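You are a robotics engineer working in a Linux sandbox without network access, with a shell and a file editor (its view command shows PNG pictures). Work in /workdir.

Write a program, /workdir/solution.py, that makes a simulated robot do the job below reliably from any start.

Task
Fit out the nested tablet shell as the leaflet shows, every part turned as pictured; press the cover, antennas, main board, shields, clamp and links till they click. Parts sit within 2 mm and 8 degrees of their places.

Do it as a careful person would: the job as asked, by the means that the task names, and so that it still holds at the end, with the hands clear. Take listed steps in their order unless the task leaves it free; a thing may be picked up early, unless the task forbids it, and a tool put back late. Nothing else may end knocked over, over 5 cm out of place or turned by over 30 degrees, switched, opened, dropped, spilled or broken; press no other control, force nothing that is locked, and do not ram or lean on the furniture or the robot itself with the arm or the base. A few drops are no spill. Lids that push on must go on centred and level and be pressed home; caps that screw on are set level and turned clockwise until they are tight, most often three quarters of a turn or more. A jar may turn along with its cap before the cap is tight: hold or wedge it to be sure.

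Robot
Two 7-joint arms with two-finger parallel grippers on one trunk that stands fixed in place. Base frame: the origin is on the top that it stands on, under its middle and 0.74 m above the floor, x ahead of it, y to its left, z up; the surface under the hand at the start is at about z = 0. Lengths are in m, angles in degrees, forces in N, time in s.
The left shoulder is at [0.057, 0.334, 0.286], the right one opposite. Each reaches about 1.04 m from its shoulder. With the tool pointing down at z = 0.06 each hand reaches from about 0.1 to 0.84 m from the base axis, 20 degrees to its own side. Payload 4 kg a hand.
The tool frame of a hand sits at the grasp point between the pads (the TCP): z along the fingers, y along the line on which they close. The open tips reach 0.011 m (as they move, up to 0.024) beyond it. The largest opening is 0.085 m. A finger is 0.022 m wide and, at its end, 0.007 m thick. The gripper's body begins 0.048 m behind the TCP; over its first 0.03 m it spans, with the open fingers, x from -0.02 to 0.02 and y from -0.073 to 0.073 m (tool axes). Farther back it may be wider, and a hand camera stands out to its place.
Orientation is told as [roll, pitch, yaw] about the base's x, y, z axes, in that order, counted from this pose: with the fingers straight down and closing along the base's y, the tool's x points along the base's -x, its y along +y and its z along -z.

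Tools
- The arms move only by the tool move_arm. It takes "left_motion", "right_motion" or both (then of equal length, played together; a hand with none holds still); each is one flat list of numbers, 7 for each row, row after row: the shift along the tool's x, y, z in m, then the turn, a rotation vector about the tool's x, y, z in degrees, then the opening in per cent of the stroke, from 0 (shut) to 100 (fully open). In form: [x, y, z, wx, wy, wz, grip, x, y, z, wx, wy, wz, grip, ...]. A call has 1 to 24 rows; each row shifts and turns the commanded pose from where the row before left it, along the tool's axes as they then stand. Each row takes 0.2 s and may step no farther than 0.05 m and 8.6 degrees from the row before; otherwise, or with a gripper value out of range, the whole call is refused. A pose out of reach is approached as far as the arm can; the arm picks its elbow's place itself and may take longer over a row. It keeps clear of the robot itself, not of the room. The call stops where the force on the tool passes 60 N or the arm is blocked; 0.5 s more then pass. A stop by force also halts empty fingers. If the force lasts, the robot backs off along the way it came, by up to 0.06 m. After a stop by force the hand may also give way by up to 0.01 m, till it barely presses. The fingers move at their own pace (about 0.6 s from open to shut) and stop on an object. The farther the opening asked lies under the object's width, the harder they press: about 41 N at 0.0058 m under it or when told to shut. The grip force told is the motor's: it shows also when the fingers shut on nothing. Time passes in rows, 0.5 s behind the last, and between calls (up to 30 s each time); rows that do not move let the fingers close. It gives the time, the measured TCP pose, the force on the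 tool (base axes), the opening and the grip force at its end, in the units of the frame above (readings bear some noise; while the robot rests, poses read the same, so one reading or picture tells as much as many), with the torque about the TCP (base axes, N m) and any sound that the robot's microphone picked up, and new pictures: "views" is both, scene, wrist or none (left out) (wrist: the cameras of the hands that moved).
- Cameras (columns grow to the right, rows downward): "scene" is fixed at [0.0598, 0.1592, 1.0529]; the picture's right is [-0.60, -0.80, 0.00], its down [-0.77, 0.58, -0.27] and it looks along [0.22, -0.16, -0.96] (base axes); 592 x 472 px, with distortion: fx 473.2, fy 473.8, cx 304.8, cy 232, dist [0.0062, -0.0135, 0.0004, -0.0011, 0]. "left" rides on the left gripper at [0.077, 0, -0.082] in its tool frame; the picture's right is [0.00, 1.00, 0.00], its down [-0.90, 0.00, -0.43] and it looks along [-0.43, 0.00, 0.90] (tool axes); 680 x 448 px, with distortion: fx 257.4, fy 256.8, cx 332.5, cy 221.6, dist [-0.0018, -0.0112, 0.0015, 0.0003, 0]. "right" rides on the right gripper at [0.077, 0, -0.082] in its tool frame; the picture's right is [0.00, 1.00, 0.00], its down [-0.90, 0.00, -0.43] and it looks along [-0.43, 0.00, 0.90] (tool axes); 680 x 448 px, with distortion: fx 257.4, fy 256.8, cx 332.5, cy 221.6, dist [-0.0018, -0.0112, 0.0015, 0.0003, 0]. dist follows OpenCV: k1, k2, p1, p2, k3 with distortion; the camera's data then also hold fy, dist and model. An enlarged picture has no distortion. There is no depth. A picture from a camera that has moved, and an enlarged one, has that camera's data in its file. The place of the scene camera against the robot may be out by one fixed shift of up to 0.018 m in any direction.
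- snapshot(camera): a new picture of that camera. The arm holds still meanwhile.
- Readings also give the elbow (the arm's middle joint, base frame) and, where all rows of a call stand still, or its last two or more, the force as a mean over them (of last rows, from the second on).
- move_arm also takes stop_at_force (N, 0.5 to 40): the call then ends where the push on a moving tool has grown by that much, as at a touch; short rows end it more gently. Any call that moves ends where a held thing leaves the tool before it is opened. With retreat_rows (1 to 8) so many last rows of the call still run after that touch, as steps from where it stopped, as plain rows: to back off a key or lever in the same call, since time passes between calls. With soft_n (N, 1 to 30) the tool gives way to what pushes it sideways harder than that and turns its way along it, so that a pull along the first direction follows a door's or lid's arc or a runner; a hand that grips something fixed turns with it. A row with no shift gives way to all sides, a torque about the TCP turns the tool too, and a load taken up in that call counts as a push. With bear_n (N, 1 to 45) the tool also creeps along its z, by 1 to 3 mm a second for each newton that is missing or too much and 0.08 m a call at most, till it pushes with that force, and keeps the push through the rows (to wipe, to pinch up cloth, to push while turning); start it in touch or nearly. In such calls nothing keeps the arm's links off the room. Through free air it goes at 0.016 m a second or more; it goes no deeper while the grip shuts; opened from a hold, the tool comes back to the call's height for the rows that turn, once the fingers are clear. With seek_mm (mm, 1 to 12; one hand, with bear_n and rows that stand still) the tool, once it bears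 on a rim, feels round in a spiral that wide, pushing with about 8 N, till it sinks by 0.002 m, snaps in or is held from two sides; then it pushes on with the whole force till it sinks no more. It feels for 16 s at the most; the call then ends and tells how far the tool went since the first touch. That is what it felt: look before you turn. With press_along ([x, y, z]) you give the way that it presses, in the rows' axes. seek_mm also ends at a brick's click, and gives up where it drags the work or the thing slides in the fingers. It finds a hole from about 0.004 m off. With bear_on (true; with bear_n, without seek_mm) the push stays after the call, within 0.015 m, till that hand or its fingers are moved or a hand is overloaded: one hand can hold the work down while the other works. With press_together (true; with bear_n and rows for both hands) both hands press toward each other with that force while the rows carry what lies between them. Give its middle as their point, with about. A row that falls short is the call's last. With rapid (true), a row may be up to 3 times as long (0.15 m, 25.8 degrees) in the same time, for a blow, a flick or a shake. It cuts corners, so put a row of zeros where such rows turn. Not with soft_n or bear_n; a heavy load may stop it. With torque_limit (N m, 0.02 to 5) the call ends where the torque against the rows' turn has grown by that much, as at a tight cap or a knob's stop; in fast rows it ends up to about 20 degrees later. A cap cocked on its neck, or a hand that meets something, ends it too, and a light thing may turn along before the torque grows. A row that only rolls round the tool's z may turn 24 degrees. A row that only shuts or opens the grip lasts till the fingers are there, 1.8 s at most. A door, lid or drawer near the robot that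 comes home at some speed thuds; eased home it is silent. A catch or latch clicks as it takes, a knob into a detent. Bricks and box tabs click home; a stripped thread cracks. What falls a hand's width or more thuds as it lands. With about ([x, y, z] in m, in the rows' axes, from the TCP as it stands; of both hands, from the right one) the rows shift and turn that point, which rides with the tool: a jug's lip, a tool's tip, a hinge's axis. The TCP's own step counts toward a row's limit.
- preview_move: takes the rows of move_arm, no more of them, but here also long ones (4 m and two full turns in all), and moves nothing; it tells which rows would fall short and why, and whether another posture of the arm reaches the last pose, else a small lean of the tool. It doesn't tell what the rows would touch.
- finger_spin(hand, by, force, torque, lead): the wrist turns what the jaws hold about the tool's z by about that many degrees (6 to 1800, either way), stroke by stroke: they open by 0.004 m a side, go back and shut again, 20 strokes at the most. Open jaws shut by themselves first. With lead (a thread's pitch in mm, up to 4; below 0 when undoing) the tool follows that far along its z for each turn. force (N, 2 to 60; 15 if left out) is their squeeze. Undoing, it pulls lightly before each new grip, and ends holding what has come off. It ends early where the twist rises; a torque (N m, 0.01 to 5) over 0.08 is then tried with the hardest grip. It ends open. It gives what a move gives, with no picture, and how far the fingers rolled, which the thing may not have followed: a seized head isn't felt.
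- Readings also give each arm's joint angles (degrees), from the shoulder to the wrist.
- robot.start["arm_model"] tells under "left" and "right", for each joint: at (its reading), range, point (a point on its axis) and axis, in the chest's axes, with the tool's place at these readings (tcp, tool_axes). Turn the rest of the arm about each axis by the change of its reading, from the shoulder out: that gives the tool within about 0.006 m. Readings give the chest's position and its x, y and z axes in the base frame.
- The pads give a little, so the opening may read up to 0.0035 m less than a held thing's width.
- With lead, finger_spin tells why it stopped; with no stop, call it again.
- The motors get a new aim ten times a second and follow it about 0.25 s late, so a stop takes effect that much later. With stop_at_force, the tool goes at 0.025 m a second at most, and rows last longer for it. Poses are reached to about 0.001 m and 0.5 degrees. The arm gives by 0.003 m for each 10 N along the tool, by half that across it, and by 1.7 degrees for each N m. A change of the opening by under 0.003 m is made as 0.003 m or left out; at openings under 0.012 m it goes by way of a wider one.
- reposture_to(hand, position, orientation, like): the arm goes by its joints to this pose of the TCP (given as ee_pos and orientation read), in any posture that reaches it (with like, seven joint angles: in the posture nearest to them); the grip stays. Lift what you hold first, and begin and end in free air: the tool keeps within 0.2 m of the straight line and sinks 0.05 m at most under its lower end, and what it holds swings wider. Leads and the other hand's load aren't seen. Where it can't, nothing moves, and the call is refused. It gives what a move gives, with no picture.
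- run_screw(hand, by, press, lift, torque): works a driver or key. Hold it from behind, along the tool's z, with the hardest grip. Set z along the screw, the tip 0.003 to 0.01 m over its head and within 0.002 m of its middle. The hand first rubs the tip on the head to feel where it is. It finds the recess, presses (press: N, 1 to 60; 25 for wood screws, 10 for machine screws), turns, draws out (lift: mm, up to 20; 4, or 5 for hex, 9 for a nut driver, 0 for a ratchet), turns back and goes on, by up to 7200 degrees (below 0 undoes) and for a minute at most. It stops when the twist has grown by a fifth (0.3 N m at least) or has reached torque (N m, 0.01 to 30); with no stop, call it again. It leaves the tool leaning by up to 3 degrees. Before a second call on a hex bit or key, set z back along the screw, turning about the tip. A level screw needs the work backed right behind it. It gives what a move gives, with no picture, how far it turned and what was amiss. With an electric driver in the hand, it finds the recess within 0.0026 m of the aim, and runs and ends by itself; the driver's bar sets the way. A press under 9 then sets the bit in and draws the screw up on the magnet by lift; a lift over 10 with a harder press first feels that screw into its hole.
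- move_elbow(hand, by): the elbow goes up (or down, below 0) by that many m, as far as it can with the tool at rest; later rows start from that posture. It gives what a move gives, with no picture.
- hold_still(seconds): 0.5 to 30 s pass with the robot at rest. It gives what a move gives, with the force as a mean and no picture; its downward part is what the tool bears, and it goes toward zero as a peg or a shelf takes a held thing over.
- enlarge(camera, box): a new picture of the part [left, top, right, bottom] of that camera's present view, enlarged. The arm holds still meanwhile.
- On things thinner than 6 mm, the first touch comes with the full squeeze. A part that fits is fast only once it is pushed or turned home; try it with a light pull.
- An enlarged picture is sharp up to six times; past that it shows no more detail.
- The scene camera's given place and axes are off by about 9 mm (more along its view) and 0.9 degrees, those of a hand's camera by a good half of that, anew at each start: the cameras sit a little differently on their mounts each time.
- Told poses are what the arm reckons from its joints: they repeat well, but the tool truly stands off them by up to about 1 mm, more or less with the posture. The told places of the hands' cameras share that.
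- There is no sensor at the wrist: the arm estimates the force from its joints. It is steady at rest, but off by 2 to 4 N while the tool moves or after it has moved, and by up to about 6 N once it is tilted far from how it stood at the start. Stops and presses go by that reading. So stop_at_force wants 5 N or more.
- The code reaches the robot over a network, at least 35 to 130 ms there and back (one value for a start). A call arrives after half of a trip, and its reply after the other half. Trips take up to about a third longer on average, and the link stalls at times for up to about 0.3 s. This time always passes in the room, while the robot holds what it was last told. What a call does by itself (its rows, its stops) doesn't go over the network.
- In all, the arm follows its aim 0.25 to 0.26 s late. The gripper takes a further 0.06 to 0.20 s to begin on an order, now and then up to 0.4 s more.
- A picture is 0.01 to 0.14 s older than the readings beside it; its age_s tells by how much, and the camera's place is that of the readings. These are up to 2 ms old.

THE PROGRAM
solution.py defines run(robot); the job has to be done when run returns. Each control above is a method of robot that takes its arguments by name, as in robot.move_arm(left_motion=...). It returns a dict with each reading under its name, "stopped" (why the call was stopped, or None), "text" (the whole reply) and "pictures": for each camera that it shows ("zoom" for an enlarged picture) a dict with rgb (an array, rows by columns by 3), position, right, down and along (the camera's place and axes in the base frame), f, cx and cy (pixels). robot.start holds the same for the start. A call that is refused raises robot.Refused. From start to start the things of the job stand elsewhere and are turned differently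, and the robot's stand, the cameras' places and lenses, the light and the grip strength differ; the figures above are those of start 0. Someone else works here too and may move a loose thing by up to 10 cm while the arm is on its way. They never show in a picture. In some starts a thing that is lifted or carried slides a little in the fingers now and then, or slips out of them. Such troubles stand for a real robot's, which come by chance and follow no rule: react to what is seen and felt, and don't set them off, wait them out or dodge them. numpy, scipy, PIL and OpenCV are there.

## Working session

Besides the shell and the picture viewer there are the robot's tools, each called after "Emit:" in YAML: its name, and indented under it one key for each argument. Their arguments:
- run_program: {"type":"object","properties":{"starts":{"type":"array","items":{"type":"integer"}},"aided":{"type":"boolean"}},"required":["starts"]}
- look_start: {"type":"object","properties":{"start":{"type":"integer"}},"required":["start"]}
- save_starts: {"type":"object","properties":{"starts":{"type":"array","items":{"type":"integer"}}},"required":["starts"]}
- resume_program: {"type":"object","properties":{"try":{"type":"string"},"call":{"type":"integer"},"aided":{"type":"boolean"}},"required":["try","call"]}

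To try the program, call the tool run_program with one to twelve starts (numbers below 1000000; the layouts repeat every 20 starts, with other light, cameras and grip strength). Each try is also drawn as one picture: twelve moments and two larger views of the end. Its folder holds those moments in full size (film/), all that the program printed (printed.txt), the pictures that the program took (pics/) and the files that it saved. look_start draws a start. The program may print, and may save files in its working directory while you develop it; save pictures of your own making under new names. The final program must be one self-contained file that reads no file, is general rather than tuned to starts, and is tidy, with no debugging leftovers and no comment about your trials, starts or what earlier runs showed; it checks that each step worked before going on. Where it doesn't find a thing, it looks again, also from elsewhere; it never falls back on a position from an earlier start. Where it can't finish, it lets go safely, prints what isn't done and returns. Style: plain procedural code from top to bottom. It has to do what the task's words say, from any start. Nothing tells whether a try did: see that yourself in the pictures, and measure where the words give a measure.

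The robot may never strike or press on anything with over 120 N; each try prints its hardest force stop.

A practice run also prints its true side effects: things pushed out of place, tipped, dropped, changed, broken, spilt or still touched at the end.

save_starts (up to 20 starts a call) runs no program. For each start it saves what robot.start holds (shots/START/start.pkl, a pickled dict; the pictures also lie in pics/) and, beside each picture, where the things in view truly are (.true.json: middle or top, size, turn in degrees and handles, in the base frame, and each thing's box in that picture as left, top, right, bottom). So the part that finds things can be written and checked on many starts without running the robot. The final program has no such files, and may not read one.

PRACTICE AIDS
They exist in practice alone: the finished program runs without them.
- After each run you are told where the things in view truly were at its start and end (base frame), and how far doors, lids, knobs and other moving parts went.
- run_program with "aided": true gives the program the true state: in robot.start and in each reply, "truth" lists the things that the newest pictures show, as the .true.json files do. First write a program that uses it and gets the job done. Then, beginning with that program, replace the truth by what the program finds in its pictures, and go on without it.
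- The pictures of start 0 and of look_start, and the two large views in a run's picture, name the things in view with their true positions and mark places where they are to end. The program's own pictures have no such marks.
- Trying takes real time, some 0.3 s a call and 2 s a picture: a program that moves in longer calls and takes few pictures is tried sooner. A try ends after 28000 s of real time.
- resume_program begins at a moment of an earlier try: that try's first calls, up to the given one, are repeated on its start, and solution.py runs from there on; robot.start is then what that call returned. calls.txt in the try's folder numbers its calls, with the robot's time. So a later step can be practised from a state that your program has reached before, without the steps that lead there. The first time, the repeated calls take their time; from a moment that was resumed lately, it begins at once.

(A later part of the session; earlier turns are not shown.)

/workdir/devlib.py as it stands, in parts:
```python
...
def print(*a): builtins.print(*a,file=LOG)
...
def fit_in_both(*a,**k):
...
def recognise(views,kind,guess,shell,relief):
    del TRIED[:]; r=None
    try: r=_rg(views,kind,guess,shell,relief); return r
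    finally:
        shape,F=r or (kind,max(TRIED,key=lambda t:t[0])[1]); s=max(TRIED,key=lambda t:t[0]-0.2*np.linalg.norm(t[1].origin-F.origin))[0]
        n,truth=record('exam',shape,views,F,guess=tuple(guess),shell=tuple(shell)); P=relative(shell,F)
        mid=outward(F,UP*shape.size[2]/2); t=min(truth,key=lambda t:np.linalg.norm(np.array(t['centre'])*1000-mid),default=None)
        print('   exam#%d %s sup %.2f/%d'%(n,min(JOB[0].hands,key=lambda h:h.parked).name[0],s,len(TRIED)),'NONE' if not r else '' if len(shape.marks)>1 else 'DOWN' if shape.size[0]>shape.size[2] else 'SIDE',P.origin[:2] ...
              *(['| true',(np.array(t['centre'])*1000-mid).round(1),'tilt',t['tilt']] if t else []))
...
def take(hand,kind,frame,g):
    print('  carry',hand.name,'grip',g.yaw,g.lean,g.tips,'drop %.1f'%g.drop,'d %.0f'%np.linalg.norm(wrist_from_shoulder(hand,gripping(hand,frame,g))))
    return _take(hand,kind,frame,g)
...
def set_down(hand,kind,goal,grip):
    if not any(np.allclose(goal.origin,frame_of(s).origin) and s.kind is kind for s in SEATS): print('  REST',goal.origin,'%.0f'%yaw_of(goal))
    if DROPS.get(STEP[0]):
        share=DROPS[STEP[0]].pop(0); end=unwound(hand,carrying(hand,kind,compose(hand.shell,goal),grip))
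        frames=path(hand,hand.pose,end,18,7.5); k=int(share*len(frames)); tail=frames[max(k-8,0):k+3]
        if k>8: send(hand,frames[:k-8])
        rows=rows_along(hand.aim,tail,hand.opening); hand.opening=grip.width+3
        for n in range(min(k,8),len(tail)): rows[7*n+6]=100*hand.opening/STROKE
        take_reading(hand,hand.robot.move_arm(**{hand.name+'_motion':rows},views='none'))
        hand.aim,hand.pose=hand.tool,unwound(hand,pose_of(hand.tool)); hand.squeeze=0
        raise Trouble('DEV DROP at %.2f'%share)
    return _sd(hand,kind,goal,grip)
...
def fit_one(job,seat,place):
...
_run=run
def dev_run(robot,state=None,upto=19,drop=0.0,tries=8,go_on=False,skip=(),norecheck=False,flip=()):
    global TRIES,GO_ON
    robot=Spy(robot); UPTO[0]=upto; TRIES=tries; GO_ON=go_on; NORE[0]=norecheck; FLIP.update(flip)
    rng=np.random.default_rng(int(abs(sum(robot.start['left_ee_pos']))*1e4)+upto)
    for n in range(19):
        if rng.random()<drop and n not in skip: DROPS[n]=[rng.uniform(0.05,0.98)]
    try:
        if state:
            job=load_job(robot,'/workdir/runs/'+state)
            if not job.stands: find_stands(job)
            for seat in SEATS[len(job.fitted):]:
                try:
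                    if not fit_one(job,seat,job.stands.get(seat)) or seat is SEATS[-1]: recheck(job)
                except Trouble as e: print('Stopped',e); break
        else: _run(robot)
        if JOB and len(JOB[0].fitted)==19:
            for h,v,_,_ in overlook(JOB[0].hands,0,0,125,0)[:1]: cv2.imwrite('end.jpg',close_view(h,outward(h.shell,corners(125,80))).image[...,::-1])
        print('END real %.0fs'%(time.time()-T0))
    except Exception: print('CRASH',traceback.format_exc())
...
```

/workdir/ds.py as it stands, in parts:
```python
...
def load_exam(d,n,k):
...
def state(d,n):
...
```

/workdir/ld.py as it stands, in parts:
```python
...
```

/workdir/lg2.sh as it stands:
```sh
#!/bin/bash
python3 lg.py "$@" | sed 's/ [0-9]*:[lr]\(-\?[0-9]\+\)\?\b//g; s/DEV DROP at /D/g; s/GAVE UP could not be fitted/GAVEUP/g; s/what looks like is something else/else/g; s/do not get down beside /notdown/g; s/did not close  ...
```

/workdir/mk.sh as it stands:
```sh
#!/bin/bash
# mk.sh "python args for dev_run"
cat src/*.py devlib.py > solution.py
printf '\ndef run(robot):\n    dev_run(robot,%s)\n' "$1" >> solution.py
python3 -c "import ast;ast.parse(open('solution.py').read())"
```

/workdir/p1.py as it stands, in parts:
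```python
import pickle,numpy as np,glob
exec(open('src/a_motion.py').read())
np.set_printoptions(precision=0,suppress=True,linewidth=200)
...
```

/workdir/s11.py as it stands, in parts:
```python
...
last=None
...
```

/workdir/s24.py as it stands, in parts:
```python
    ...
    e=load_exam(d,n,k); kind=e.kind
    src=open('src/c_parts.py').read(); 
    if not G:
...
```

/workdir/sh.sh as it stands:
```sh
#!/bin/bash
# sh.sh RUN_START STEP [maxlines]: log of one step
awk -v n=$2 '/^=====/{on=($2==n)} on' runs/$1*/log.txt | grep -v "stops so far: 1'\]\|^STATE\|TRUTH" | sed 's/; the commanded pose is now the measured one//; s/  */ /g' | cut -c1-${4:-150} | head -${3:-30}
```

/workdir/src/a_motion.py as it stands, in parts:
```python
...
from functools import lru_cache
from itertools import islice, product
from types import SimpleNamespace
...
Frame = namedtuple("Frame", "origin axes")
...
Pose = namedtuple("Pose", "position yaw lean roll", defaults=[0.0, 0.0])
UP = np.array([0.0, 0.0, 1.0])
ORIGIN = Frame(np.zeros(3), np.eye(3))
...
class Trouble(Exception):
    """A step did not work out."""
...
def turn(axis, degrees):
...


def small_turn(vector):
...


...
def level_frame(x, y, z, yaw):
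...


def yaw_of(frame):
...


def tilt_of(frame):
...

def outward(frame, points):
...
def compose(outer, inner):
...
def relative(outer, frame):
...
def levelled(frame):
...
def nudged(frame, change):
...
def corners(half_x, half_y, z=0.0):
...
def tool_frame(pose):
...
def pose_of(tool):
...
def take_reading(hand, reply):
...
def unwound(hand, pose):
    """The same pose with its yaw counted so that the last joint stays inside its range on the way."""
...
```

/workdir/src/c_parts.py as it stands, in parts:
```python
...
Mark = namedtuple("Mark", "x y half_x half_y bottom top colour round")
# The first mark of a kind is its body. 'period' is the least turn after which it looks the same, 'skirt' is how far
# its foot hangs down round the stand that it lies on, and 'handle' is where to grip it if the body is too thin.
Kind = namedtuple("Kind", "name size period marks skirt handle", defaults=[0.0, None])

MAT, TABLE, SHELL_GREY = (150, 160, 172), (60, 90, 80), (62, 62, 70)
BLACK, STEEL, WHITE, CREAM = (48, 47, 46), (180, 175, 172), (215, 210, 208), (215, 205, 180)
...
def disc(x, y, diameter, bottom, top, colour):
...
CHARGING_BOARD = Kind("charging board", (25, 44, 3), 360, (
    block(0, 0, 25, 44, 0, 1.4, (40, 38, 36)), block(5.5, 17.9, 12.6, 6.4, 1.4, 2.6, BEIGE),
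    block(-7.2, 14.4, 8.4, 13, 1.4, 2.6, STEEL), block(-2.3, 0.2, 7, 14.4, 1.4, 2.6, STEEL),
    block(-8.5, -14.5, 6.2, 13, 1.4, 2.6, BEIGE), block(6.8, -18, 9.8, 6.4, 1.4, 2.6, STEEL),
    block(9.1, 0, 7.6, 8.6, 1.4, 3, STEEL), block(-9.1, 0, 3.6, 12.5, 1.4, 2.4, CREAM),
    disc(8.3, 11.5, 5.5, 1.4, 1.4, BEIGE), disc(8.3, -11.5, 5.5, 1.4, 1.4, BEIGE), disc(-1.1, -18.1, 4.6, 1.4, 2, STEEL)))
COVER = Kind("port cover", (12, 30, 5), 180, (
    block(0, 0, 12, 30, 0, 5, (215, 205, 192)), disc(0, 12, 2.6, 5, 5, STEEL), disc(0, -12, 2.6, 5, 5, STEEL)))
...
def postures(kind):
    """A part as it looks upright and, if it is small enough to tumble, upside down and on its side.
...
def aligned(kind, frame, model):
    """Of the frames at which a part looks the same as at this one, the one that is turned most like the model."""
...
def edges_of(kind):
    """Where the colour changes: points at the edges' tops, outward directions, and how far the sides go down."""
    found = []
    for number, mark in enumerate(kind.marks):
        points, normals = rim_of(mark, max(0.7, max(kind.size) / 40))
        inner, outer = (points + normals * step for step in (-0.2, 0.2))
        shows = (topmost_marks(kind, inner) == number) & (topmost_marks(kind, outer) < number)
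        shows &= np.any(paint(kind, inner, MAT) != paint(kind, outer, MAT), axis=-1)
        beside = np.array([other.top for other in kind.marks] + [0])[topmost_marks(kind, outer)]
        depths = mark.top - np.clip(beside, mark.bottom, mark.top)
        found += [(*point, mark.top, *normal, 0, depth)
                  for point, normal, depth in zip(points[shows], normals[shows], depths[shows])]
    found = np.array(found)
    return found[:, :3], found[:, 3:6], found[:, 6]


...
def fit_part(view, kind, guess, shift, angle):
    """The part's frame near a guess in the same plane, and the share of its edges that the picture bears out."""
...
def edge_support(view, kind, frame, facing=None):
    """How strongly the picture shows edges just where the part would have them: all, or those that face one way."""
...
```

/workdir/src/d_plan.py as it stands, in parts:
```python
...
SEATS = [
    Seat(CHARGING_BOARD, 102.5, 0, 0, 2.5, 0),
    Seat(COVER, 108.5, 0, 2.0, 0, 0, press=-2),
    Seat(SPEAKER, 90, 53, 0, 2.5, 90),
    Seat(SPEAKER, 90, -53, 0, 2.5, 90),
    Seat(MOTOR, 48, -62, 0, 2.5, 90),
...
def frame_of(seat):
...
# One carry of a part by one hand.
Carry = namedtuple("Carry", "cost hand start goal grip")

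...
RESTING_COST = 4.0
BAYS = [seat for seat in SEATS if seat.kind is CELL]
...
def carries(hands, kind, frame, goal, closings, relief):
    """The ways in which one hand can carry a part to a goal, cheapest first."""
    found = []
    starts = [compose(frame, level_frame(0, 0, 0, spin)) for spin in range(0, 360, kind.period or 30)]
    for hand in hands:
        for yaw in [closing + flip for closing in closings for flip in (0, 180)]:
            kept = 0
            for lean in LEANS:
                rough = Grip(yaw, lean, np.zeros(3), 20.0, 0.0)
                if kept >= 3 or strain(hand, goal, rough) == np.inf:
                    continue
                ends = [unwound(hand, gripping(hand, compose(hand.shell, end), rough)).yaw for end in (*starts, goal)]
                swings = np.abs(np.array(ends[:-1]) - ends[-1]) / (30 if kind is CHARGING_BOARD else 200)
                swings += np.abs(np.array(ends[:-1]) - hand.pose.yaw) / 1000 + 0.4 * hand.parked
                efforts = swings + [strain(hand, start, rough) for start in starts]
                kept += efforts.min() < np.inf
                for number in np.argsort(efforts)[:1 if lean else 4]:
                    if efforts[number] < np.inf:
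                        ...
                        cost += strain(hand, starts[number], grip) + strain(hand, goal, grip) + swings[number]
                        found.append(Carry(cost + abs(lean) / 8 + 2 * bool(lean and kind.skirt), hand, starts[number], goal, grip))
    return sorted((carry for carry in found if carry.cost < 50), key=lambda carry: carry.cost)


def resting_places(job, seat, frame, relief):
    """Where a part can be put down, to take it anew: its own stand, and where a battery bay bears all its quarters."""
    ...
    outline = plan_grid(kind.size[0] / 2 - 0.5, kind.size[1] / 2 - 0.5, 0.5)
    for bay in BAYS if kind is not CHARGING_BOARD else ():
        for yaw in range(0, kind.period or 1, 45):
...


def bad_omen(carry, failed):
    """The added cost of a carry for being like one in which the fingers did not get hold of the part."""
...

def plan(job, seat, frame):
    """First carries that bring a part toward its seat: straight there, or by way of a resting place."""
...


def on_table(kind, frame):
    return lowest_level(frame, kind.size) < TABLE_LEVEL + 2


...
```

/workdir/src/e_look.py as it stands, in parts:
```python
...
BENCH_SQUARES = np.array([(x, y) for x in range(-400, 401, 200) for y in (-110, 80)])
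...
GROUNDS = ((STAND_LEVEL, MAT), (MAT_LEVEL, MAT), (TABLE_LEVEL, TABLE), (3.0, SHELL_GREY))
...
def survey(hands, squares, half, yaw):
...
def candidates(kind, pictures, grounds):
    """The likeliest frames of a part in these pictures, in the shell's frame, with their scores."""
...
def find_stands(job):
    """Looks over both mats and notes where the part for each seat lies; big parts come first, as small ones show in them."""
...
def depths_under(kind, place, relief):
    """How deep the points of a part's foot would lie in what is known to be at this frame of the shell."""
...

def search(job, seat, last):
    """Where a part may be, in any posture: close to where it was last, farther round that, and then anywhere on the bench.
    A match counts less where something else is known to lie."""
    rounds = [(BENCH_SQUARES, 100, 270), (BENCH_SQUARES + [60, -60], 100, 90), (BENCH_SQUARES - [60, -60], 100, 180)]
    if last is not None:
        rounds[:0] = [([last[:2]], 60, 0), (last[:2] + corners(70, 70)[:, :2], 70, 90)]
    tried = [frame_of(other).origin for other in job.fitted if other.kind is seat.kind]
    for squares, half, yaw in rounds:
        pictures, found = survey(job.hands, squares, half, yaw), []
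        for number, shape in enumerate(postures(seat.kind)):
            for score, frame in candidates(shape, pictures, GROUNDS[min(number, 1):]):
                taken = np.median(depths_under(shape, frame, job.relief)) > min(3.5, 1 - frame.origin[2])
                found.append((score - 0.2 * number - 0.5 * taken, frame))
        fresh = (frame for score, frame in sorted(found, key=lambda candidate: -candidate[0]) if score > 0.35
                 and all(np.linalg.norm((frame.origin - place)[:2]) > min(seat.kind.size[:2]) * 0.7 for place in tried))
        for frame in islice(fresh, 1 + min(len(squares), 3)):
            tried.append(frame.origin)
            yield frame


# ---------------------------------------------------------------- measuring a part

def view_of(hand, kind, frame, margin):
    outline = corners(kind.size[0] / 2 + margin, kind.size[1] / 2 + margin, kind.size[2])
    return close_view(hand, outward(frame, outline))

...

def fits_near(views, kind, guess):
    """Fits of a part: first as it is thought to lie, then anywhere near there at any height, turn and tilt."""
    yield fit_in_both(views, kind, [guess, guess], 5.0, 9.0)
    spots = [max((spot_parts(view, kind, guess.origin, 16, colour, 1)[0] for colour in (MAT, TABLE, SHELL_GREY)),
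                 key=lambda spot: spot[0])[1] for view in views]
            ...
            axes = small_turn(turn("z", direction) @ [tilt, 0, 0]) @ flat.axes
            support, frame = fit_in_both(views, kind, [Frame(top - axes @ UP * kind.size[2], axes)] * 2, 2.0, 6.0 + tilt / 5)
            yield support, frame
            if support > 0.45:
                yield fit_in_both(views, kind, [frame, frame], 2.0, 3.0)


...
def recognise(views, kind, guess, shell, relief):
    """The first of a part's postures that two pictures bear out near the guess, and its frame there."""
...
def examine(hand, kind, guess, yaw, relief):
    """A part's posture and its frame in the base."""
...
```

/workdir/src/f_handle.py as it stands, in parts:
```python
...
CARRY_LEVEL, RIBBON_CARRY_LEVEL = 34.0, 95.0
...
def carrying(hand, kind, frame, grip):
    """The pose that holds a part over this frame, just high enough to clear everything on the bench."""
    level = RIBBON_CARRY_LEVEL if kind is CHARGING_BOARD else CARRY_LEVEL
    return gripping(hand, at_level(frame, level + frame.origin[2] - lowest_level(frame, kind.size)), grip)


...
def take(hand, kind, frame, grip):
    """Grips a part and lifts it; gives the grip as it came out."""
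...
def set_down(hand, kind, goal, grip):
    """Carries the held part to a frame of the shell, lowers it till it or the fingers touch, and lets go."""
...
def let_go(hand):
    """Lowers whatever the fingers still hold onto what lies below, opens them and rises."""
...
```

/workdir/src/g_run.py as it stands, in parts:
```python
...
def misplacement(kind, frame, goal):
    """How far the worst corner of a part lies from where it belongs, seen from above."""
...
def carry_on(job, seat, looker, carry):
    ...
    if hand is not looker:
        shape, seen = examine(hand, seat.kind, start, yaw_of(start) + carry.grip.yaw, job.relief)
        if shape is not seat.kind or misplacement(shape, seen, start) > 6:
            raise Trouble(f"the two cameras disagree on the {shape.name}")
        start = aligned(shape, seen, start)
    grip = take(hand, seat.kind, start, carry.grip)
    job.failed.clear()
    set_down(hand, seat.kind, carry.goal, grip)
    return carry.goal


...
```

```bash
cd /workdir && for r in 033 045; do for f in runs/${r}_start*/log.txt; do awk -v f=${f:5:12} '/^=====/{s=$2" "$3" "$4} /SLID/{print f,s,$0} /slipped|NOT HOME|OFFSEAT/{print f,s,$0}' $f; done; done | sed 's/  */ /g' | cut -c1-130
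```

```text
033_start84/ 0 charging board SLID 2 1.5 sup0 0.55 sup 0.72 gap 44.0
033_start84/ 6 volume keys SLID 26 1.5 sup0 0.29 sup 0.63 gap 24.0
033_start84/ 17 battery link OFFSEAT [-3.11 -0.73 0.28] -2.5 tilt 0.0
033_start88/ 1 port cover SLID 6 4.5 sup0 0.34 sup 0.62 gap 29.9
033_start88/ 16 battery cell SLID 76 3.75 sup0 0.52 sup 0.53 gap 44.1
033_start91/ 12 large shield SLID 50 -1.75 sup0 0.45 sup 0.78 gap 26.1
033_start92/ 10 antenna SLID 45 1.5 sup0 0.56 sup 0.75 gap 25.9
033_start92/ 15 battery cell SLID 74 4.25 sup0 0.55 sup 0.59 gap 44.1
033_start97/ 0 charging board SLID 2 1.75 sup0 0.59 sup 0.68 gap 44.1
045_start123 0 charging board NOT HOME
045_start123 1 port cover SLID 8 4.0 sup0 0.19 sup 0.42 gap 29.9
045_start126 2 speaker SLID 10 1.75 sup0 0.60 sup 0.79 gap 20.0
045_start128 6 volume keys SLID 28 -2.0 sup0 0.44 sup 0.47 gap 5.5
045_start133 7 front camera SLID 30 2.0 sup0 0.45 sup 0.74 gap 12.0
045_start137 0 charging board SLID 2 1.5 sup0 0.59 sup 0.66 gap 44.2
```

```bash
cd /workdir && ./sh.sh 045_start123 0 50 | grep -v nudged; ./sh.sh 045_start123 1 20 | grep -v nudged
```

```text
===== 0 charging board
 exam#0 r sup 0.99/1 [391.1 71.5] z 13.0 yaw -5 tilt 0.0 moved 0.2
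 carry right grip 0 -25 [6. 0. 0.95] drop 4.3 d 331
 conf#1 sup 0.61 [-0.93 0.26]
 push [-0.64 -0.18 -0.32] F [-0.3 -0.5 2.3]
 open 39.0 gap 43.9 sq 22.2 F [-0.5 -0.4 2.2] t=147.8
 hold 2 0.75 sup0 0.57 sup 0.60 gap 43.9
 shell 4 [-0.08 -0.44 -0.09] 0.01
 push [-0.15 -0.15 2.46] F [1.3 0.7 8.5]
 open 50.0 gap 49.9 sq 0.1 F [ 0.9 -0.2 1.7] t=169.8
 exam#3 r sup 0.88/1 [103.9 -0.6] z 15.3 yaw 0 tilt 9.6 moved 1.5
 shell 5 [ 0.04 -0.28 -0.03] -0.00
 INSEAT [ 1.34 -0.33 1.85] 0.2 tilt 9.6
 hover left lean 0
 push [ 0.13 -0.48 4.7 ] F [0.4 0.3 5.9]
 NOT HOME
 exam#4 l sup 0.89/1 [102.6 -0.3] z 13.0 yaw 0 tilt 0.0 moved 0.3
 shell 8 [ 0.53 0.09 -0.09] -0.01
 INSEAT [-0.39 -0.35 -0.41] 0.2 tilt 0.0
 DRAG [-0. 0.] -0
 hover left lean 0
 push [ 1.01 -0.64 2.6 ] F [ 0.4 -0.5 6.8]
 push [ 0.73 -0.68 2.6 ] F [ 0.1 -1.1 5.7]
 exam#5 l sup 0.97/1 [102.3 -0.5] z 13.0 yaw 0 tilt 0.0 moved 0.5
 shell 9 [ 0.64 -0.19 -0.14] -0.01
 INSEAT [-0.79 -0.31 -0.4 ] 0.1 tilt 0.0
 hover left lean 0
 push [ 0.23 -0.58 2. ] F [ 0.1 -0.7 4.8]
 HOME
===== 1 port cover
 CANNOT right J [-32.2, 15.5, -17.7, 57.1, 5.1, 108.2, 16.4] -> ([ 203. -561. 68.] yaw 261 lean 25 d 382 az -71) .. ([ 271. -325. 40.] yaw 90 lean 25 
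 exam#6 r sup 0.91/1 [336.9 -67.6] z 13.0 yaw 171 tilt 0.0 moved 0.2
 carry right grip 180 -30 [-6.5 0. 4.37] drop 2.4 d 400
 conf#7 sup 0.54 [-0.07 -0.04]
 push [-0.05 0.5 0.05] F [-0.7 0.2 1.8]
 open 25.0 gap 29.9 sq 22.5 F [-0.7 0.3 2. ] t=260.4
 SLID 8 4.0 sup0 0.19 sup 0.42 gap 29.9
 shell 4 [ 0.17 -0.62 -0.04] 0.00
 push [-0.42 0.12 2.87] F [ 1. -0.9 11.1]
 open 36.0 gap 35.9 sq 0.1 F [ 0.4 -1. 1.2] t=279.6
 exam#9 r sup 0.94/1 [108.1 -1.2] z 17.0 yaw 0 tilt 0.0 moved 1.3
 shell 7 [ 0.05 -1.05 0.04] -0.10
 INSEAT [-0.27 -0.17 1.44] 0.2 tilt 0.1
 hover left lean 0
 push [ 0.52 -0.78 5.2 ] F [1. 0. 8.2]
 push [ 0.58 -0.92 8. ] F [ 0.4 1.9 12.3]
```

```bash
cd /workdir && cat > s40.py <<'E'
from ds import *
d='runs/045_start128/'
for k in (72,74,77,78,80):
    e=load_exam(d,15,k); t=time.time()
    g=levelled(e.guess)
    fs=list(fits_near(e.views,e.kind,g))
    print(k,'%.1fs'%(time.time()-t),len(fs),'guess z %.0f'%g.origin[2],[(round(s,2),round(tilt_of(f)),i) for i,(s,f) in sorted(enumerate(fs),key=lambda x:-x[1][0])[:6]])
    s,f=max(fs,key=lambda x:x[0])
    for i in range(5):
        s,f=fit_in_both(e.views,e.kind,[f,f],2.0,3.0); print('    ',round(s,2),round(tilt_of(f),1),end='')
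    print()
E
python3 s40.py
```

```text
72 18.0s 62 guess z 5 [(np.float64(0.9), 19, 7), (np.float64(0.9), 19, 21), (np.float64(0.85), 19, 6), (np.float64(0.72), 19, 20), (np.float64(0.54), 3, 1), (np.float64(0.53), 1, 0)]
     0.9 19.3     0.9 19.3     0.9 19.3     0.9 19.3     0.9 19.3
74 17.5s 62 guess z 5 [(np.float64(0.85), 18, 7), (np.float64(0.84), 17, 2), (np.float64(0.8), 17, 6), (np.float64(0.59), 28, 21), (np.float64(0.58), 10, 1), (np.float64(0.57), 28, 20)]
     0.85 17.6     0.85 17.6     0.85 17.6     0.85 17.6     0.85 17.6
77 17.1s 61 guess z 5 [(np.float64(0.88), 16, 7), (np.float64(0.69), 17, 6), (np.float64(0.58), 7, 2), (np.float64(0.58), 6, 0), (np.float64(0.49), 6, 1), (np.float64(0.42), 7, 10)]
     0.88 16.4     0.88 16.4     0.88 16.4     0.88 16.4     0.88 16.4
78 18.5s 63 guess z 5 [(np.float64(0.85), 17, 7), (np.float64(0.85), 17, 6), (np.float64(0.77), 18, 22), (np.float64(0.67), 14, 2), (np.float64(0.61), 22, 21), (np.float64(0.53), 3, 1)]
     0.85 16.6     0.85 16.5     0.85 16.6     0.85 16.5     0.85 16.6
80 17.1s 59 guess z 5 [(np.float64(0.6), 4, 0), (np.float64(0.31), 16, 5), (np.float64(0.31), 25, 18), (np.float64(0.3), 0, 1), (np.float64(0.29), 22, 19), (np.float64(0.26), 13, 3)]
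     0.52 10.9     0.78 17.3     0.9 17.6     0.9 17.6     0.9 17.6
```

```bash
cd /workdir && python3 - <<'E'
import re
def sub(f,a,b):
    s=open(f).read(); assert s.count(a)==1,(f,a,s.count(a)); open(f,'w').write(s.replace(a,b))
f='src/c_parts.py'
sub(f,'''# The first mark of a kind is its body. 'period' is the least turn after which it looks the same, 'skirt' is how far
# its foot hangs down round the stand that it lies on, and 'handle' is where to grip it if the body is too thin.
Kind = namedtuple("Kind", "name size period marks skirt handle", defaults=[0.0, None])
''','''# The first mark of a kind is its body. 'period' is the least turn after which it looks the same, 'skirt' is how far
# its foot hangs down round the stand that it lies on, 'handle' is where to grip it if the body is too thin,
# 'ribbon' tells that one dangles from it, and 'slant' is the shift and turn of the marks against its frame.
Kind = namedtuple("Kind", "name size period marks skirt handle ribbon slant", defaults=[0.0, None, False, (0,) * 6])
''')
sub(f,'''disc(-1.1, -18.1, 4.6, 1.4, 2, STEEL)))
''','''disc(-1.1, -18.1, 4.6, 1.4, 2, STEEL)),
    ribbon=True)
''')
sub(f,'''    found = np.array(found)
    return found[:, :3], found[:, 3:6], found[:, 6]
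''','''    found, slant = np.array(found), nudged(ORIGIN, kind.slant)
    return outward(slant, found[:, :3]), found[:, 3:6] @ slant.axes.T, found[:, 6]
''')
f='src/d_plan.py'
sub(f,'"cost hand start goal grip"','"cost hand kind start goal grip"')
sub(f,'(30 if kind is CHARGING_BOARD else 200)','(30 if kind.ribbon else 200)')
sub(f,'''                        found.append(Carry(cost + abs(lean) / 8 + 2 * bool(lean and kind.skirt), hand, starts[number], goal, grip))
''','''                        cost += abs(lean) / 8 + 2 * bool(lean and kind.skirt) + 2 * any(kind.slant)
                        found.append(Carry(cost, hand, kind, starts[number], goal, grip))
''')
sub(f,'for bay in BAYS if kind is not CHARGING_BOARD else ():','for bay in () if kind.ribbon else BAYS:')
s=open(f).read(); a=s.index('def plan(job'); b=s.index('def on_table')
s=s[:a]+'''def slanted(kind, frame, closing, share):
    """A tilted part as fingers meet it that close with only a share of its slope: the block round it, and that block's frame."""
    spin = turn("z", closing)[:, 0] * (1 - share) * pose_of(compose(frame, tool_frame(Pose(ORIGIN.origin, closing)))).roll
    box = np.vstack([corners(kind.size[0] / 2, kind.size[1] / 2, z) for z in (0, kind.marks[0].top)]) @ small_turn(spin).T
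    low, high = box.min(0), box.max(0)
    slant = (*-(low + high)[:2] / 2, -low[2], *spin)
    return (kind._replace(size=(*(high - low)[:2], kind.size[2]), period=360, slant=slant),
            compose(frame, relative(nudged(ORIGIN, slant), ORIGIN)))


def routes(job, seat, kind, frame, closings):
    """First carries that bring a part toward its seat: straight there, or by way of a resting place."""
    hands, relief = job.hands, job.relief
    options = carries(hands, kind, frame, frame_of(seat), {seat.closing} & {*closings}, relief)
    if len(options) < 2 or options[0].cost > RESTING_COST or job.failed:
        for place in resting_places(job, seat, frame, relief):
            onward = carries(hands, seat.kind, place, frame_of(seat), [seat.closing], relief)
            if onward:
                options += [carry._replace(cost=carry.cost + onward[0].cost + RESTING_COST)
                            for carry in carries(hands, kind, frame, place, closings, relief)]
    return options


def plan(job, seat, frame):
    """The ways to set out with a part, best first. One that leans on something may be held slanted, as it lies."""
    closings = [0, 90] if max(seat.kind.size) < 40 else [seat.closing]
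    options = routes(job, seat, seat.kind, frame, closings)
    if tilt_of(frame) > 5 and (job.failed or all(carry.cost > RESTING_COST for carry in options)):
        for closing, share in product(closings, (0, 0.5)):
            options += routes(job, seat, *slanted(seat.kind, frame, closing, share), [closing])
    return sorted(options, key=lambda carry: carry.cost + sum(bad_omen(carry, failed) for failed in job.failed))


'''+s[b:]
open(f,'w').write(s)
sub('src/f_handle.py','RIBBON_CARRY_LEVEL if kind is CHARGING_BOARD else CARRY_LEVEL','RIBBON_CARRY_LEVEL if kind.ribbon else CARRY_LEVEL')
f='src/g_run.py'
sub(f,'''        shape, seen = examine(hand, seat.kind, start, yaw_of(start) + carry.grip.yaw, job.relief)
        if shape is not seat.kind or misplacement(shape, seen, start) > 6:
            raise Trouble(f"the two cameras disagree on the {shape.name}")
        start = aligned(shape, seen, start)
    grip = take(hand, seat.kind, start, carry.grip)
    job.failed.clear()
    set_down(hand, seat.kind, carry.goal, grip)
''','''        guess = nudged(start, carry.kind.slant)
        shape, seen = examine(hand, seat.kind, guess, yaw_of(start) + carry.grip.yaw, job.relief)
        if shape is not seat.kind or misplacement(shape, seen, guess) > 6:
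            raise Trouble(f"the two cameras disagree on the {shape.name}")
        start = compose(aligned(shape, seen, guess), relative(guess, start))
    grip = take(hand, carry.kind, start, carry.grip)
    job.failed.clear()
    set_down(hand, carry.kind, carry.goal, grip)
''')
f='src/e_look.py'
sub(f,'''def fits_near(views, kind, guess):
    """Fits of a part: first as it is thought to lie, then anywhere near there at any height, turn and tilt."""
    yield fit_in_both(views, kind, [guess, guess], 5.0, 9.0)
''','''def fits_from(views, kind, frame, shift, angle):
    """A fit from this frame on, and further ones as long as it is promising and still tilts over."""
    for _ in range(5):
        before, (support, frame) = frame, fit_in_both(views, kind, [frame, frame], shift, angle)
        yield support, frame
        if support < 0.42 or tilt_of(relative(before, frame)) < 1:
            break
        shift, angle = 2.0, 3.0


def fits_near(views, kind, guess):
    """Fits of a part: first as it is thought to lie, then anywhere near there at any height, turn and tilt."""
    yield from fits_from(views, kind, guess, 5.0, 9.0)
''')
sub(f,'''            support, frame = fit_in_both(views, kind, [Frame(top - axes @ UP * kind.size[2], axes)] * 2, 2.0, 6.0 + tilt / 5)
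            yield support, frame
            if support > 0.45:
                yield fit_in_both(views, kind, [frame, frame], 2.0, 3.0)
''','''            yield from fits_from(views, kind, Frame(top - axes @ UP * kind.size[2], axes), 2.0, 6.0 + tilt / 5)
''')
s=open(f).read(); a=s.index('def search(job'); b=s.index('# ---------------------------------------------------------------- measuring a part')
s=s[:a]+'''def search(job, seat, last):
    """Where a part may be, in any posture: close to where it was last, farther round that, and then anywhere on the bench.
    A match counts less where something else is known to lie, and for each look that was taken there in vain."""
    rounds = [(BENCH_SQUARES, 100, 270), (BENCH_SQUARES + [60, -60], 100, 90), (BENCH_SQUARES - [60, -60], 100, 180)]
    if last is not None:
        rounds[:0] = [([last[:2]], 60, 0), (last[:2] + corners(70, 70)[:, :2], 70, 90)]
    twins, tried = [frame_of(other) for other in job.fitted if other.kind is seat.kind], []

    def near(frame, others):
        return sum(np.linalg.norm((frame.origin - other.origin)[:2]) < min(seat.kind.size[:2]) * 0.7 for other in others)

    for squares, half, yaw in rounds:
        pictures, found = survey(job.hands, squares, half, yaw), []
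        for number, shape in enumerate(postures(seat.kind)):
            for score, frame in candidates(shape, pictures, GROUNDS[min(number, 1):]):
                taken = np.median(depths_under(shape, frame, job.relief)) > min(3.5, 1 - frame.origin[2])
                found.append((score - 0.2 * number - 0.5 * taken - 0.3 * near(frame, tried), frame))
        earlier = len(tried)
        for score, frame in sorted(found, key=lambda candidate: -candidate[0]):
            if score > 0.35 and len(tried) - earlier <= min(len(squares), 3) and not near(frame, twins + tried[earlier:]):
                tried.append(frame)
                yield frame


'''+s[b:]
open(f,'w').write(s)
sub('src/a_motion.py','from itertools import islice, product','from itertools import product')
E
grep -n "CHARGING_BOARD\|islice" src/*.py
cat > s41.py <<'E'
from ds import *
d='runs/045_start128/'
job,relief=state(d,15); job.relief=relief; job.slides=[]
for k in (72,74,77,80):
    e=load_exam(d,15,k); t=time.time()
    shape,F=recognise(e.views,e.kind,levelled(e.guess),e.shell,relief); P=relative(e.shell,F); t1=time.time()
    o=plan(job,e.seat,P)
    print(k,'tilt %.1f'%tilt_of(F),'%.1f %.1f s'%(t1-t,time.time()-t1),len(o))
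    for c in o[:3]:
        print('   %.1f'%c.cost,c.hand.name,np.round(c.kind.size,1),np.round(c.kind.slant,1),c.grip,c.goal.origin,'z %.1f tilt %.1f'%(c.start.origin[2],tilt_of(c.start)))
    if o:
        c=o[0]; S=compose(e.shell,c.start); print('   support',[edge_support(v,c.kind,S).round(2) for v in e.views],[edge_support(v,e.kind,F).round(2) for v in e.views], relative(S,fit_part(e.views[1],c.kind,nudged(S,[1,1,0,0,0,1]),2.5,2)[0]).origin)
E
python3 s41.py
```

```text
src/c_parts.py:33:CHARGING_BOARD = Kind("charging board", (25, 44, 3), 360, (
src/d_plan.py:9:    Seat(CHARGING_BOARD, 102.5, 0, 0, 2.5, 0),
72 tilt 19.3 1.2 5.1 s 9
   3.3 right [90.  42.8  4. ] [ -0.   -0.7   7.3 -19.3  -0.   -0. ] Grip(yaw=180, lean=0, tips=array([-5.  ,  0.  ,  0.62]), width=np.float64(42.84153420532809), drop=np.float64(0.0)) [19. 31.  0.] z -8.8 tilt 0.1
   8.5 right [90.  42.8  4. ] [ -0.   -0.7   7.3 -19.3  -0.   -0. ] Grip(yaw=180, lean=-10, tips=array([-7.5 ,  0.  ,  2.64]), width=np.float64(42.84153420532809), drop=np.float64(0.0)) [19. 31.  0.] z -8.8 tilt 0.1
   10.2 right [90. 44.  4.] [-0.  -0.3  3.7 -9.7 -0.  -0. ] Grip(yaw=180, lean=0, tips=array([0.  , 0.  , 2.49]), width=np.float64(44.046683432526834), drop=np.float64(0.0)) [19. 31.  0.] z -5.2 tilt 9.7
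   support [np.float64(0.75), np.float64(0.79)] [np.float64(0.79), np.float64(0.78)] [-0.04 -0.03 -0.  ]
74 tilt 17.6 6.0 7.3 s 19
   5.3 right [90.  43.2  4. ] [ -0.   -0.6   6.7 -17.6  -0.   -0. ] Grip(yaw=180, lean=0, tips=array([-5.  ,  0.  ,  1.21]), width=np.float64(43.15003454552466), drop=np.float64(0.0)) [19. 31.  0.] z -9.3 tilt 0.7
   9.7 right [90.  43.2  4. ] [ -0.   -0.6   6.7 -17.6  -0.   -0. ] Grip(yaw=180, lean=0, tips=array([-5.  ,  0.  ,  1.21]), width=np.float64(43.15003454552466), drop=np.float64(0.0)) [19. 31.  0.] z -9.3 tilt 0.7
   10.0 right [90.  43.2  4. ] [ -0.   -0.6   6.7 -17.6  -0.   -0. ] Grip(yaw=180, lean=0, tips=array([-5.  ,  0.  ,  1.21]), width=np.float64(43.15003454552466), drop=np.float64(0.0)) [392.53 -31.97  -0.5 ] z -9.3 tilt 0.7
   support [np.float64(0.75), np.float64(0.75)] [np.float64(0.78), np.float64(0.78)] [-0.01  0.05  0.  ]
77 tilt 16.4 1.2 7.2 s 19
   8.9 right [90.  43.3  4. ] [ -0.   -0.6   6.2 -16.4  -0.   -0. ] Grip(yaw=180, lean=0, tips=array([11.  , -0.  ,  0.73]), width=np.float64(43.33583921876466), drop=np.float64(0.0)) [392.53 -31.97  -0.5 ] z -8.9 tilt 0.2
   12.5 right [90.  44.1  4. ] [-0.  -0.3  3.1 -8.2 -0.  -0. ] Grip(yaw=180, lean=0, tips=array([10.5 , -0.  ,  2.31]), width=np.float64(44.120218711296786), drop=np.float64(3.9917749426350113)) [19. 31.  0.] z -5.9 tilt 8.2
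   12.5 right [90.  44.1  4. ] [-0.  -0.3  3.1 -8.2 -0.  -0. ] Grip(yaw=0, lean=0, tips=array([10.5 ,  0.  ,  2.31]), width=np.float64(44.12021871129677), drop=np.float64(3.9917749426350113)) [19. 31.  0.] z -5.9 tilt 8.2
   support [np.float64(0.77), np.float64(0.74)] [np.float64(0.78), np.float64(0.74)] [-0.12  0.04 -0.  ]
80 tilt 17.6 1.2 7.1 s 23
   8.7 right [90.  43.2  4. ] [ -0.   -0.6   6.6 -17.6  -0.   -0. ] Grip(yaw=180, lean=0, tips=array([12.5 , -0.  ,  0.61]), width=np.float64(43.15391162747278), drop=np.float64(0.0)) [392.53 -31.97  -0.5 ] z -8.8 tilt 0.0
   12.7 right [90.  44.1  4. ] [-0.  -0.3  3.4 -8.8 -0.  -0. ] Grip(yaw=180, lean=0, tips=array([13.  , -0.  ,  2.31]), width=np.float64(44.09458341075542), drop=np.float64(3.9916327531636036)) [19. 31.  0.] z -5.5 tilt 8.8
   12.8 right [90.  44.1  4. ] [-0.  -0.3  3.4 -8.8 -0.  -0. ] Grip(yaw=0, lean=0, tips=array([13.  ,  0.  ,  2.31]), width=np.float64(44.094583410755405), drop=np.float64(3.9916327531636036)) [19. 31.  0.] z -5.5 tilt 8.8
   support [np.float64(0.78), np.float64(0.75)] [np.float64(0.79), np.float64(0.75)] [ 0.06 -0.08 -0.  ]
```

```bash
cd /workdir && grep "STATE j15" runs/045_start128/log.txt; python3 - <<'E'
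s=open('devlib.py').read()
s=s.replace("""print('  carry',hand.name,'grip',g.yaw,g.lean,g.tips,'drop %.1f'%g.drop,""","""print('  carry',hand.name,'grip',g.yaw,g.lean,g.tips,'drop %.1f'%g.drop,*(['SLANT %.0f'%np.linalg.norm(kind.slant[3:])] if any(kind.slant) else []),""")
s=s.replace("and s.kind is kind for s in SEATS): print('  REST'","and s.kind.name==kind.name for s in SEATS): print('  REST'")
open('devlib.py','w').write(s)
E
./mk.sh "'045_start128/j15.pkl',19,tries=30"; cat lg.py | head -50
```

```text
STATE j15.pkl after call 1076 real 2069s cpu 278s
import sys,glob,re
for a in sys.argv[1:]:
  for f in sorted(glob.glob('runs/%s*/log.txt'%a)):
    out=[]; cur=None; cannot=0; elbow=0
    for l in open(f):
        l=l.rstrip()
        if l.startswith('====='): cur=[l.split()[1]+':']; out.append(cur); continue
        if cur is None: cur=['pre:']; out.append(cur)
        t=None
        if l.startswith('  carry'): w=l.split(); t=w[1][0]+(w[4] if w[4]!='0' else '')
        elif l.startswith('  HOME'): t='ok'
        elif l.startswith('   CANNOT'): cannot+=1
        elif l.startswith('   elbow'): elbow+=1
        elif l.startswith('   ##'):
            m=re.search(r"(stopped in row \d+ \(\w+ hand\): [^;'\"]*|REFUSED.*|heard: (?!snap)[^']*)",l)
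            if m and 'preview' not in l: t='[%s %s]'%(l.split()[1],re.sub(r'stopped in row \d+ \((\w)\w+ hand\): the ',r'\1 ',m.group(1))[:45])
        elif l.startswith(('   ','STATE','  INSEAT','All parts')): pass
        else:
            t=re.sub(r'; (looking elsewhere|trying again)','',l.strip()); t=re.sub(r'the (charging board|port cover|speaker|motor|headphone jack|volume keys|\w+ camera|antenna|main board|\w+ shield|ribbon clamp|battery \w+) ?','',t)
            t='<'+re.sub(r'\s+',' ',t).replace('no hand can take from there','nohand').replace('the fingers ','').replace('is not there','notthere')[:60]+'>'
        if t:
            if cur[-1].split('*')[0]==t and len(t)>5: cur[-1]=t+'*%d'%(int((cur[-1].split('*')+['1'])[1])+1)
            else: cur.append(t)
    s=[]
    for c in out:
        if c==['pre:']: continue
        s.append(c[0]+c[1] if len(c)==3 and c[2]=='ok' else '\n   '+' '.join(c)[:420]+'\n  ')
    print('##',f.split('/')[1],'cannot',cannot,'elbow',elbow,' '.join(s).replace('\n   \n   ','\n   ')[:9000])
```

Emit:
resume_program:
  try: "045_start128"
  call: 1076

```text
start 128: the program ran to its end; ended at 1763 s after 528 calls; force stops 0; side effects: none; picture: runs/046_start128/film.png
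truly, at the start (base frame, m): vibration motor middle [0.08, -0.568, 0.016], turned -59.0 degrees; headphone jack middle [0.112, -0.623, 0.016], turned -147.0 degrees; volume key block middle [0.193, -0.665, 0.016], turned 27.0 degrees; rear camera middle [0.176, -0.015, 0.016], turned -69.0 degrees; front camera middle [0.155, 0.066, 0.016], turned -83.0 degrees; battery cell middle [0.175, -0.505, 0.015], turned -57.0 degrees; speaker box middle [0.104, -0.519, 0.016], turned -56.0 degrees; battery cell middle [0.238, -0.612, 0.015], turned -61.0 degrees; speaker box middle [0.136, -0.569, 0.016], turned 33.0 degrees; port cover middle [0.163, -0.62, 0.015], turned -62.0 degrees; ribbon clamp middle [0.192, 0.115, 0.016], turned -79.0 degrees; main board middle [0.311, 0.009, 0.015], turned -73.0 degrees; large shield middle [0.321, 0.091, 0.012], turned 15.0 degrees; small shield middle [0.304, 0.156, 0.012], turned -78.0 degrees; antenna middle [0.228, -0.016, 0.016], turned -72.0 degrees; battery link middle [0.259, 0.079, 0.014], turned -71.0 degrees
truly, at the end (base frame, m): kitted charging board middle [0.27, -0.322, 0.015], turned 91.0 degrees; vibration motor middle [0.207, -0.268, 0.016], turned -57.0 degrees; headphone jack middle [0.332, -0.268, 0.016], turned -90.0 degrees; volume key block middle [0.332, -0.204, 0.016], turned -90.0 degrees; rear camera middle [0.329, -0.124, 0.017], turned -91.0 degrees; front camera middle [0.21, -0.124, 0.017], turned -90.0 degrees; battery cell middle [0.238, -0.239, 0.016], turned -90.0 degrees; speaker box middle [0.216, -0.31, 0.016], turned 90.0 degrees; battery cell middle [0.3, -0.239, 0.016], turned -90.0 degrees; speaker box middle [0.322, -0.31, 0.016], turned 90.0 degrees; port cover middle [0.27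, -0.328, 0.018], turned -89.0 degrees; ribbon clamp middle [0.27, -0.183, 0.017], turned -90.0 degrees; main board middle [0.27, -0.147, 0.017], turned -90.0 degrees; large shield middle [0.294, -0.144, 0.019], turned 90.0 degrees; small shield middle [0.248, -0.144, 0.019], turned -90.0 degrees; antenna middle [0.329, -0.158, 0.016], turned -90.0 degrees
```

```bash
cd /workdir && ./lg2.sh 046; ./sh.sh 046_start128 15 40 | grep -v nudged
```

```text
## 046_start128 cannot 0 elbow 2 
 15: r [1097 r SLIP] <stopped> r ok <RECHECK 6> ok <RECHECK 2> ok <RECHECK 3> ok <RECHECK 4> ok <RECHECK 5> ok <RECHECK 7> ok <RECHECK 8> ok
 16: r-10 <REST [19 31 4] 0> l ok
 18: l ok <RECHECK 6> ok <RECHECK 2> ok <RECHECK 3> ok <RECHECK 4> ok <RECHECK 5> ok <RECHECK 7> ok <RECHECK 8> ok <END real 1345s>
===== 15 battery cell
 exam#0 r sup 0.86/1 [392.4 -31.7] z 13.0 yaw 29 tilt 0.0 moved 0.3
 carry right grip 180 0 [0. 0. 0.3] drop 0.0 d 341
 conf#1 sup 0.87 [-0.25 -0.25]
 push [ 0.18 -0.45 -0.21] F [ 1.3 -1.1 -3.5]
 open 39.0 gap 44.1 sq 19.2 F [ 1.3 -1.2 -3.4] t=1244.9
 ## 1097 move_arm t=1248 ['stopped in row 5 (right hand): the held thing left the tool']
the right hand did not get through (stopped in row 5 (right hand): the held thing left the tool); trying again
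 over#0 right at 312 -17 z 114
 exam#2 r sup 0.94/1 [332.3 -18. ] z 13.0 yaw 13 tilt 0.0 moved 0.1
 carry right grip 0 0 [0. 0. 0.3] drop 0.0 d 303
 conf#3 sup 0.91 [0.24 0.18]
 push [-0.18 0.28 -0.61] F [ 1.9 -2.1 -3. ]
 open 39.0 gap 44.1 sq 19.4 F [ 1.2 -0.9 2. ] t=1277.2
 hold 4 0.25 sup0 0.71 sup 0.73 gap 44.1
 shell 4 [-0.16 0.03 -0.16] -0.01
 push [0.19 0.05 2.4 ] F [-0.2 0.9 4.1]
 open 50.0 gap 49.9 sq 0.0 F [-0.4 -2.2 -4. ] t=1295.3
 exam#5 r sup 0.96/1 [18.7 30.9] z 13.0 yaw -0 tilt 0.0 moved 0.3
 shell 7 [-0.13 -0.33 0.14] -0.01
 INSEAT [-0.15 0.2 -0.67] -0.1 tilt 0.0
 hover right lean 0
 push [ 0.72 -0.01 2.9 ] F [ 0.1 -0.8 6.3]
 HOME
 RECHECK 6
 exam#6 r sup 0.97/1 [-16. 62.5] z 13.0 yaw -0 tilt 0.0 moved 0.5
 shell 7 [-0.12 -0.27 0.07] -0.00
 INSEAT [ 0.08 -0.27 -0.56] -0.0 tilt 0.0
 hover right lean 0
 push [0.81 0.5 1.7 ] F [-0.3 -1.4 4.2]
 HOME
 RECHECK 2
 exam#7 r sup 1.00/1 [90.3 52.7] z 13.0 yaw -0 tilt 0.0 moved 0.4
 shell 7 [-0.02 -0.09 0.07] -0.03
 INSEAT [ 0.3 -0.2 -0.57] 0.0 tilt 0.0
```

```bash
cd /workdir && python3 - <<'E'
s=open('devlib.py').read()
s=s.replace("norecheck=False,flip=()):","norecheck=False,flip=(),lost=None):")
s=s.replace("""            if not job.stands: find_stands(job)
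""","""            if not job.stands: find_stands(job)
            if lost:
                for h in job.hands:
                    take_reading(h,robot.start); h.aim=h.tool; h.pose=unwound(h,pose_of(h.tool)); h.parked=h.tool.origin[2]>440
                let_go(min(job.hands,key=lambda h:h.parked)); fit_one(job,SEATS[len(job.fitted)],level_frame(*lost))
""")
open('devlib.py','w').write(s)
E
./mk.sh "'045_start128/j15.pkl',17,tries=30,lost=(332,-22,-8,25),norecheck=True"
```

```text
(no output)
```

Emit:
resume_program:
  try: "045_start128"
  call: 1098

```text
start 128: the program ran to its end; ended at 1904 s after 731 calls; force stops 0; side effects: none; picture: runs/047_start128/film.png
truly, at the start (base frame, m): vibration motor middle [0.08, -0.568, 0.016], turned -59.0 degrees; headphone jack middle [0.112, -0.623, 0.016], turned -147.0 degrees; volume key block middle [0.193, -0.665, 0.016], turned 27.0 degrees; rear camera middle [0.176, -0.015, 0.016], turned -69.0 degrees; front camera middle [0.155, 0.066, 0.016], turned -83.0 degrees; battery cell middle [0.175, -0.505, 0.015], turned -57.0 degrees; speaker box middle [0.104, -0.519, 0.016], turned -56.0 degrees; battery cell middle [0.238, -0.612, 0.015], turned -61.0 degrees; speaker box middle [0.136, -0.569, 0.016], turned 33.0 degrees; port cover middle [0.163, -0.62, 0.015], turned -62.0 degrees; ribbon clamp middle [0.192, 0.115, 0.016], turned -79.0 degrees; main board middle [0.311, 0.009, 0.015], turned -73.0 degrees; large shield middle [0.321, 0.091, 0.012], turned 15.0 degrees; small shield middle [0.304, 0.156, 0.012], turned -78.0 degrees; antenna middle [0.228, -0.016, 0.016], turned -72.0 degrees; battery link middle [0.259, 0.079, 0.014], turned -71.0 degrees
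truly, at the end (base frame, m): kitted charging board middle [0.27, -0.323, 0.015], turned 91.0 degrees; vibration motor middle [0.208, -0.268, 0.016], turned -56.0 degrees; headphone jack middle [0.333, -0.268, 0.016], turned -90.0 degrees; volume key block middle [0.333, -0.205, 0.016], turned -90.0 degrees; rear camera middle [0.329, -0.124, 0.017], turned -91.0 degrees; front camera middle [0.211, -0.125, 0.017], turned -90.0 degrees; battery cell middle [0.3, -0.239, 0.02], turned -90.0 degrees; speaker box middle [0.217, -0.311, 0.016], turned 90.0 degrees; battery cell middle [0.301, -0.239, 0.016], turned -90.0 degrees; speaker box middle [0.323, -0.311, 0.016], turned 90.0 degrees; port cover middle [0.27, -0.329, 0.018], turned -89.0 degrees; ribbon clamp middle [0.27, -0.183, 0.017], turned -90.0 degrees; main board middle [0.27, -0.147, 0.017], turned -90.0 degrees; large shield middle [0.294, -0.144, 0.019], turned 90.0 degrees; small shield middle [0.248, -0.144, 0.019], turned -90.0 degrees; antenna middle [0.329, -0.158, 0.016], turned -90.0 degrees
```

```bash
cd /workdir && ./lg2.sh 047; ./sh.sh 047_start128 15 40 | grep -v nudged
```

```text
## 047_start128 cannot 0 elbow 0 
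 pre: [1077 r force on the tool changed by as much as was]
 15: <notthere> r-10 <NOT HOME> <OFFSEAT [ 0.82 -1.8 4.66] -0.1 tilt 0.1> <DRAG [-1 2] 0> <NOT HOME> <DRAG [-0 1] 0> <NOT HOME> r <NOT HOME> <DRAG [-1 -1] -0> <NOT HOME> <DRAG [0 1] 0> <NOT HOME> <OFFSEAT [ 0.38 -2.07 4.54] -0.1 t
===== 15 battery cell
 exam#0 r sup -0.52/59 NONE [332.6 -24.4] z 21.6 yaw 71 tilt 25.9 moved 2.4
the battery cell is not there; looking elsewhere
 over#0 right at 332 -22 z 114
 exam#1 r sup 0.95/1 [285.5 -94.7] z 13.0 yaw 33 tilt 0.0 moved 0.0
 carry right grip 180 -10 [-1. 0. 1.46] drop 0.9 d 275
 conf#2 sup 0.88 [-0.21 0.14]
 push [-0.38 -0.3 -0.44] F [ 1.6 -2.5 -2.9]
 open 39.0 gap 44.1 sq 19.9 F [ 0.6 -2.5 -1. ] t=1310.7
 hold 3 -0.25 sup0 0.74 sup 0.75 gap 44.1
 shell 7 [ 0.32 -0.5 -0.2 ] -0.01
 push [0.11 0.07 4.91] F [ 1.3 -3.2 16.5]
 open 50.0 gap 50.3 sq 0.1 F [ 0.6 0.5 -1.9] t=1325.0
 exam#4 r sup 0.95/1 [19.6 30.8] z 17.8 yaw -0 tilt 0.0 moved 0.6
 shell 6 [ 0.25 -0.24 -0.13] 0.01
 INSEAT [0.34 0.08 4.54] -0.1 tilt 0.1
 hover right lean 0
 push [-0.08 0.09 6.7 ] F [-0.5 -1.2 34.7]
 NOT HOME
 exam#5 r sup 0.90/1 [19.9 28.7] z 18.0 yaw -0 tilt 0.0 moved 2.5
 shell 6 [ 0.11 -0.47 -0. ] 0.00
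 OFFSEAT [ 0.82 -1.8 4.66] -0.1 tilt 0.1
 DRAG [-1. 2.] 0
 hover right lean 0
 push [ 0.19 -0.36 1.88] F [ 0.7 -1.7 4.8]
 push [-0.98 -0.71 1.98] F [ 0.1 -2.3 5.6]
 exam#6 r sup 0.96/1 [19.3 30.2] z 17.9 yaw -0 tilt 0.0 moved 0.9
 shell 6 [ 0.24 -0.23 0. ] 0.02
 INSEAT [ 0.01 -0.6 4.56] -0.1 tilt 0.1
 hover right lean 0
 push [-0.08 -0.11 6.6 ] F [-0.7 -0.4 21.7]
 NOT HOME
 exam#7 r sup 0.92/1 [19.4 30.2] z 17.5 yaw -0 tilt 0.0 moved 0.9
 shell 6 [ 0.19 -0.05 -0.07] -0.01
 INSEAT [ 0.18 -0.75 4.24] -0.1 tilt 0.1
```

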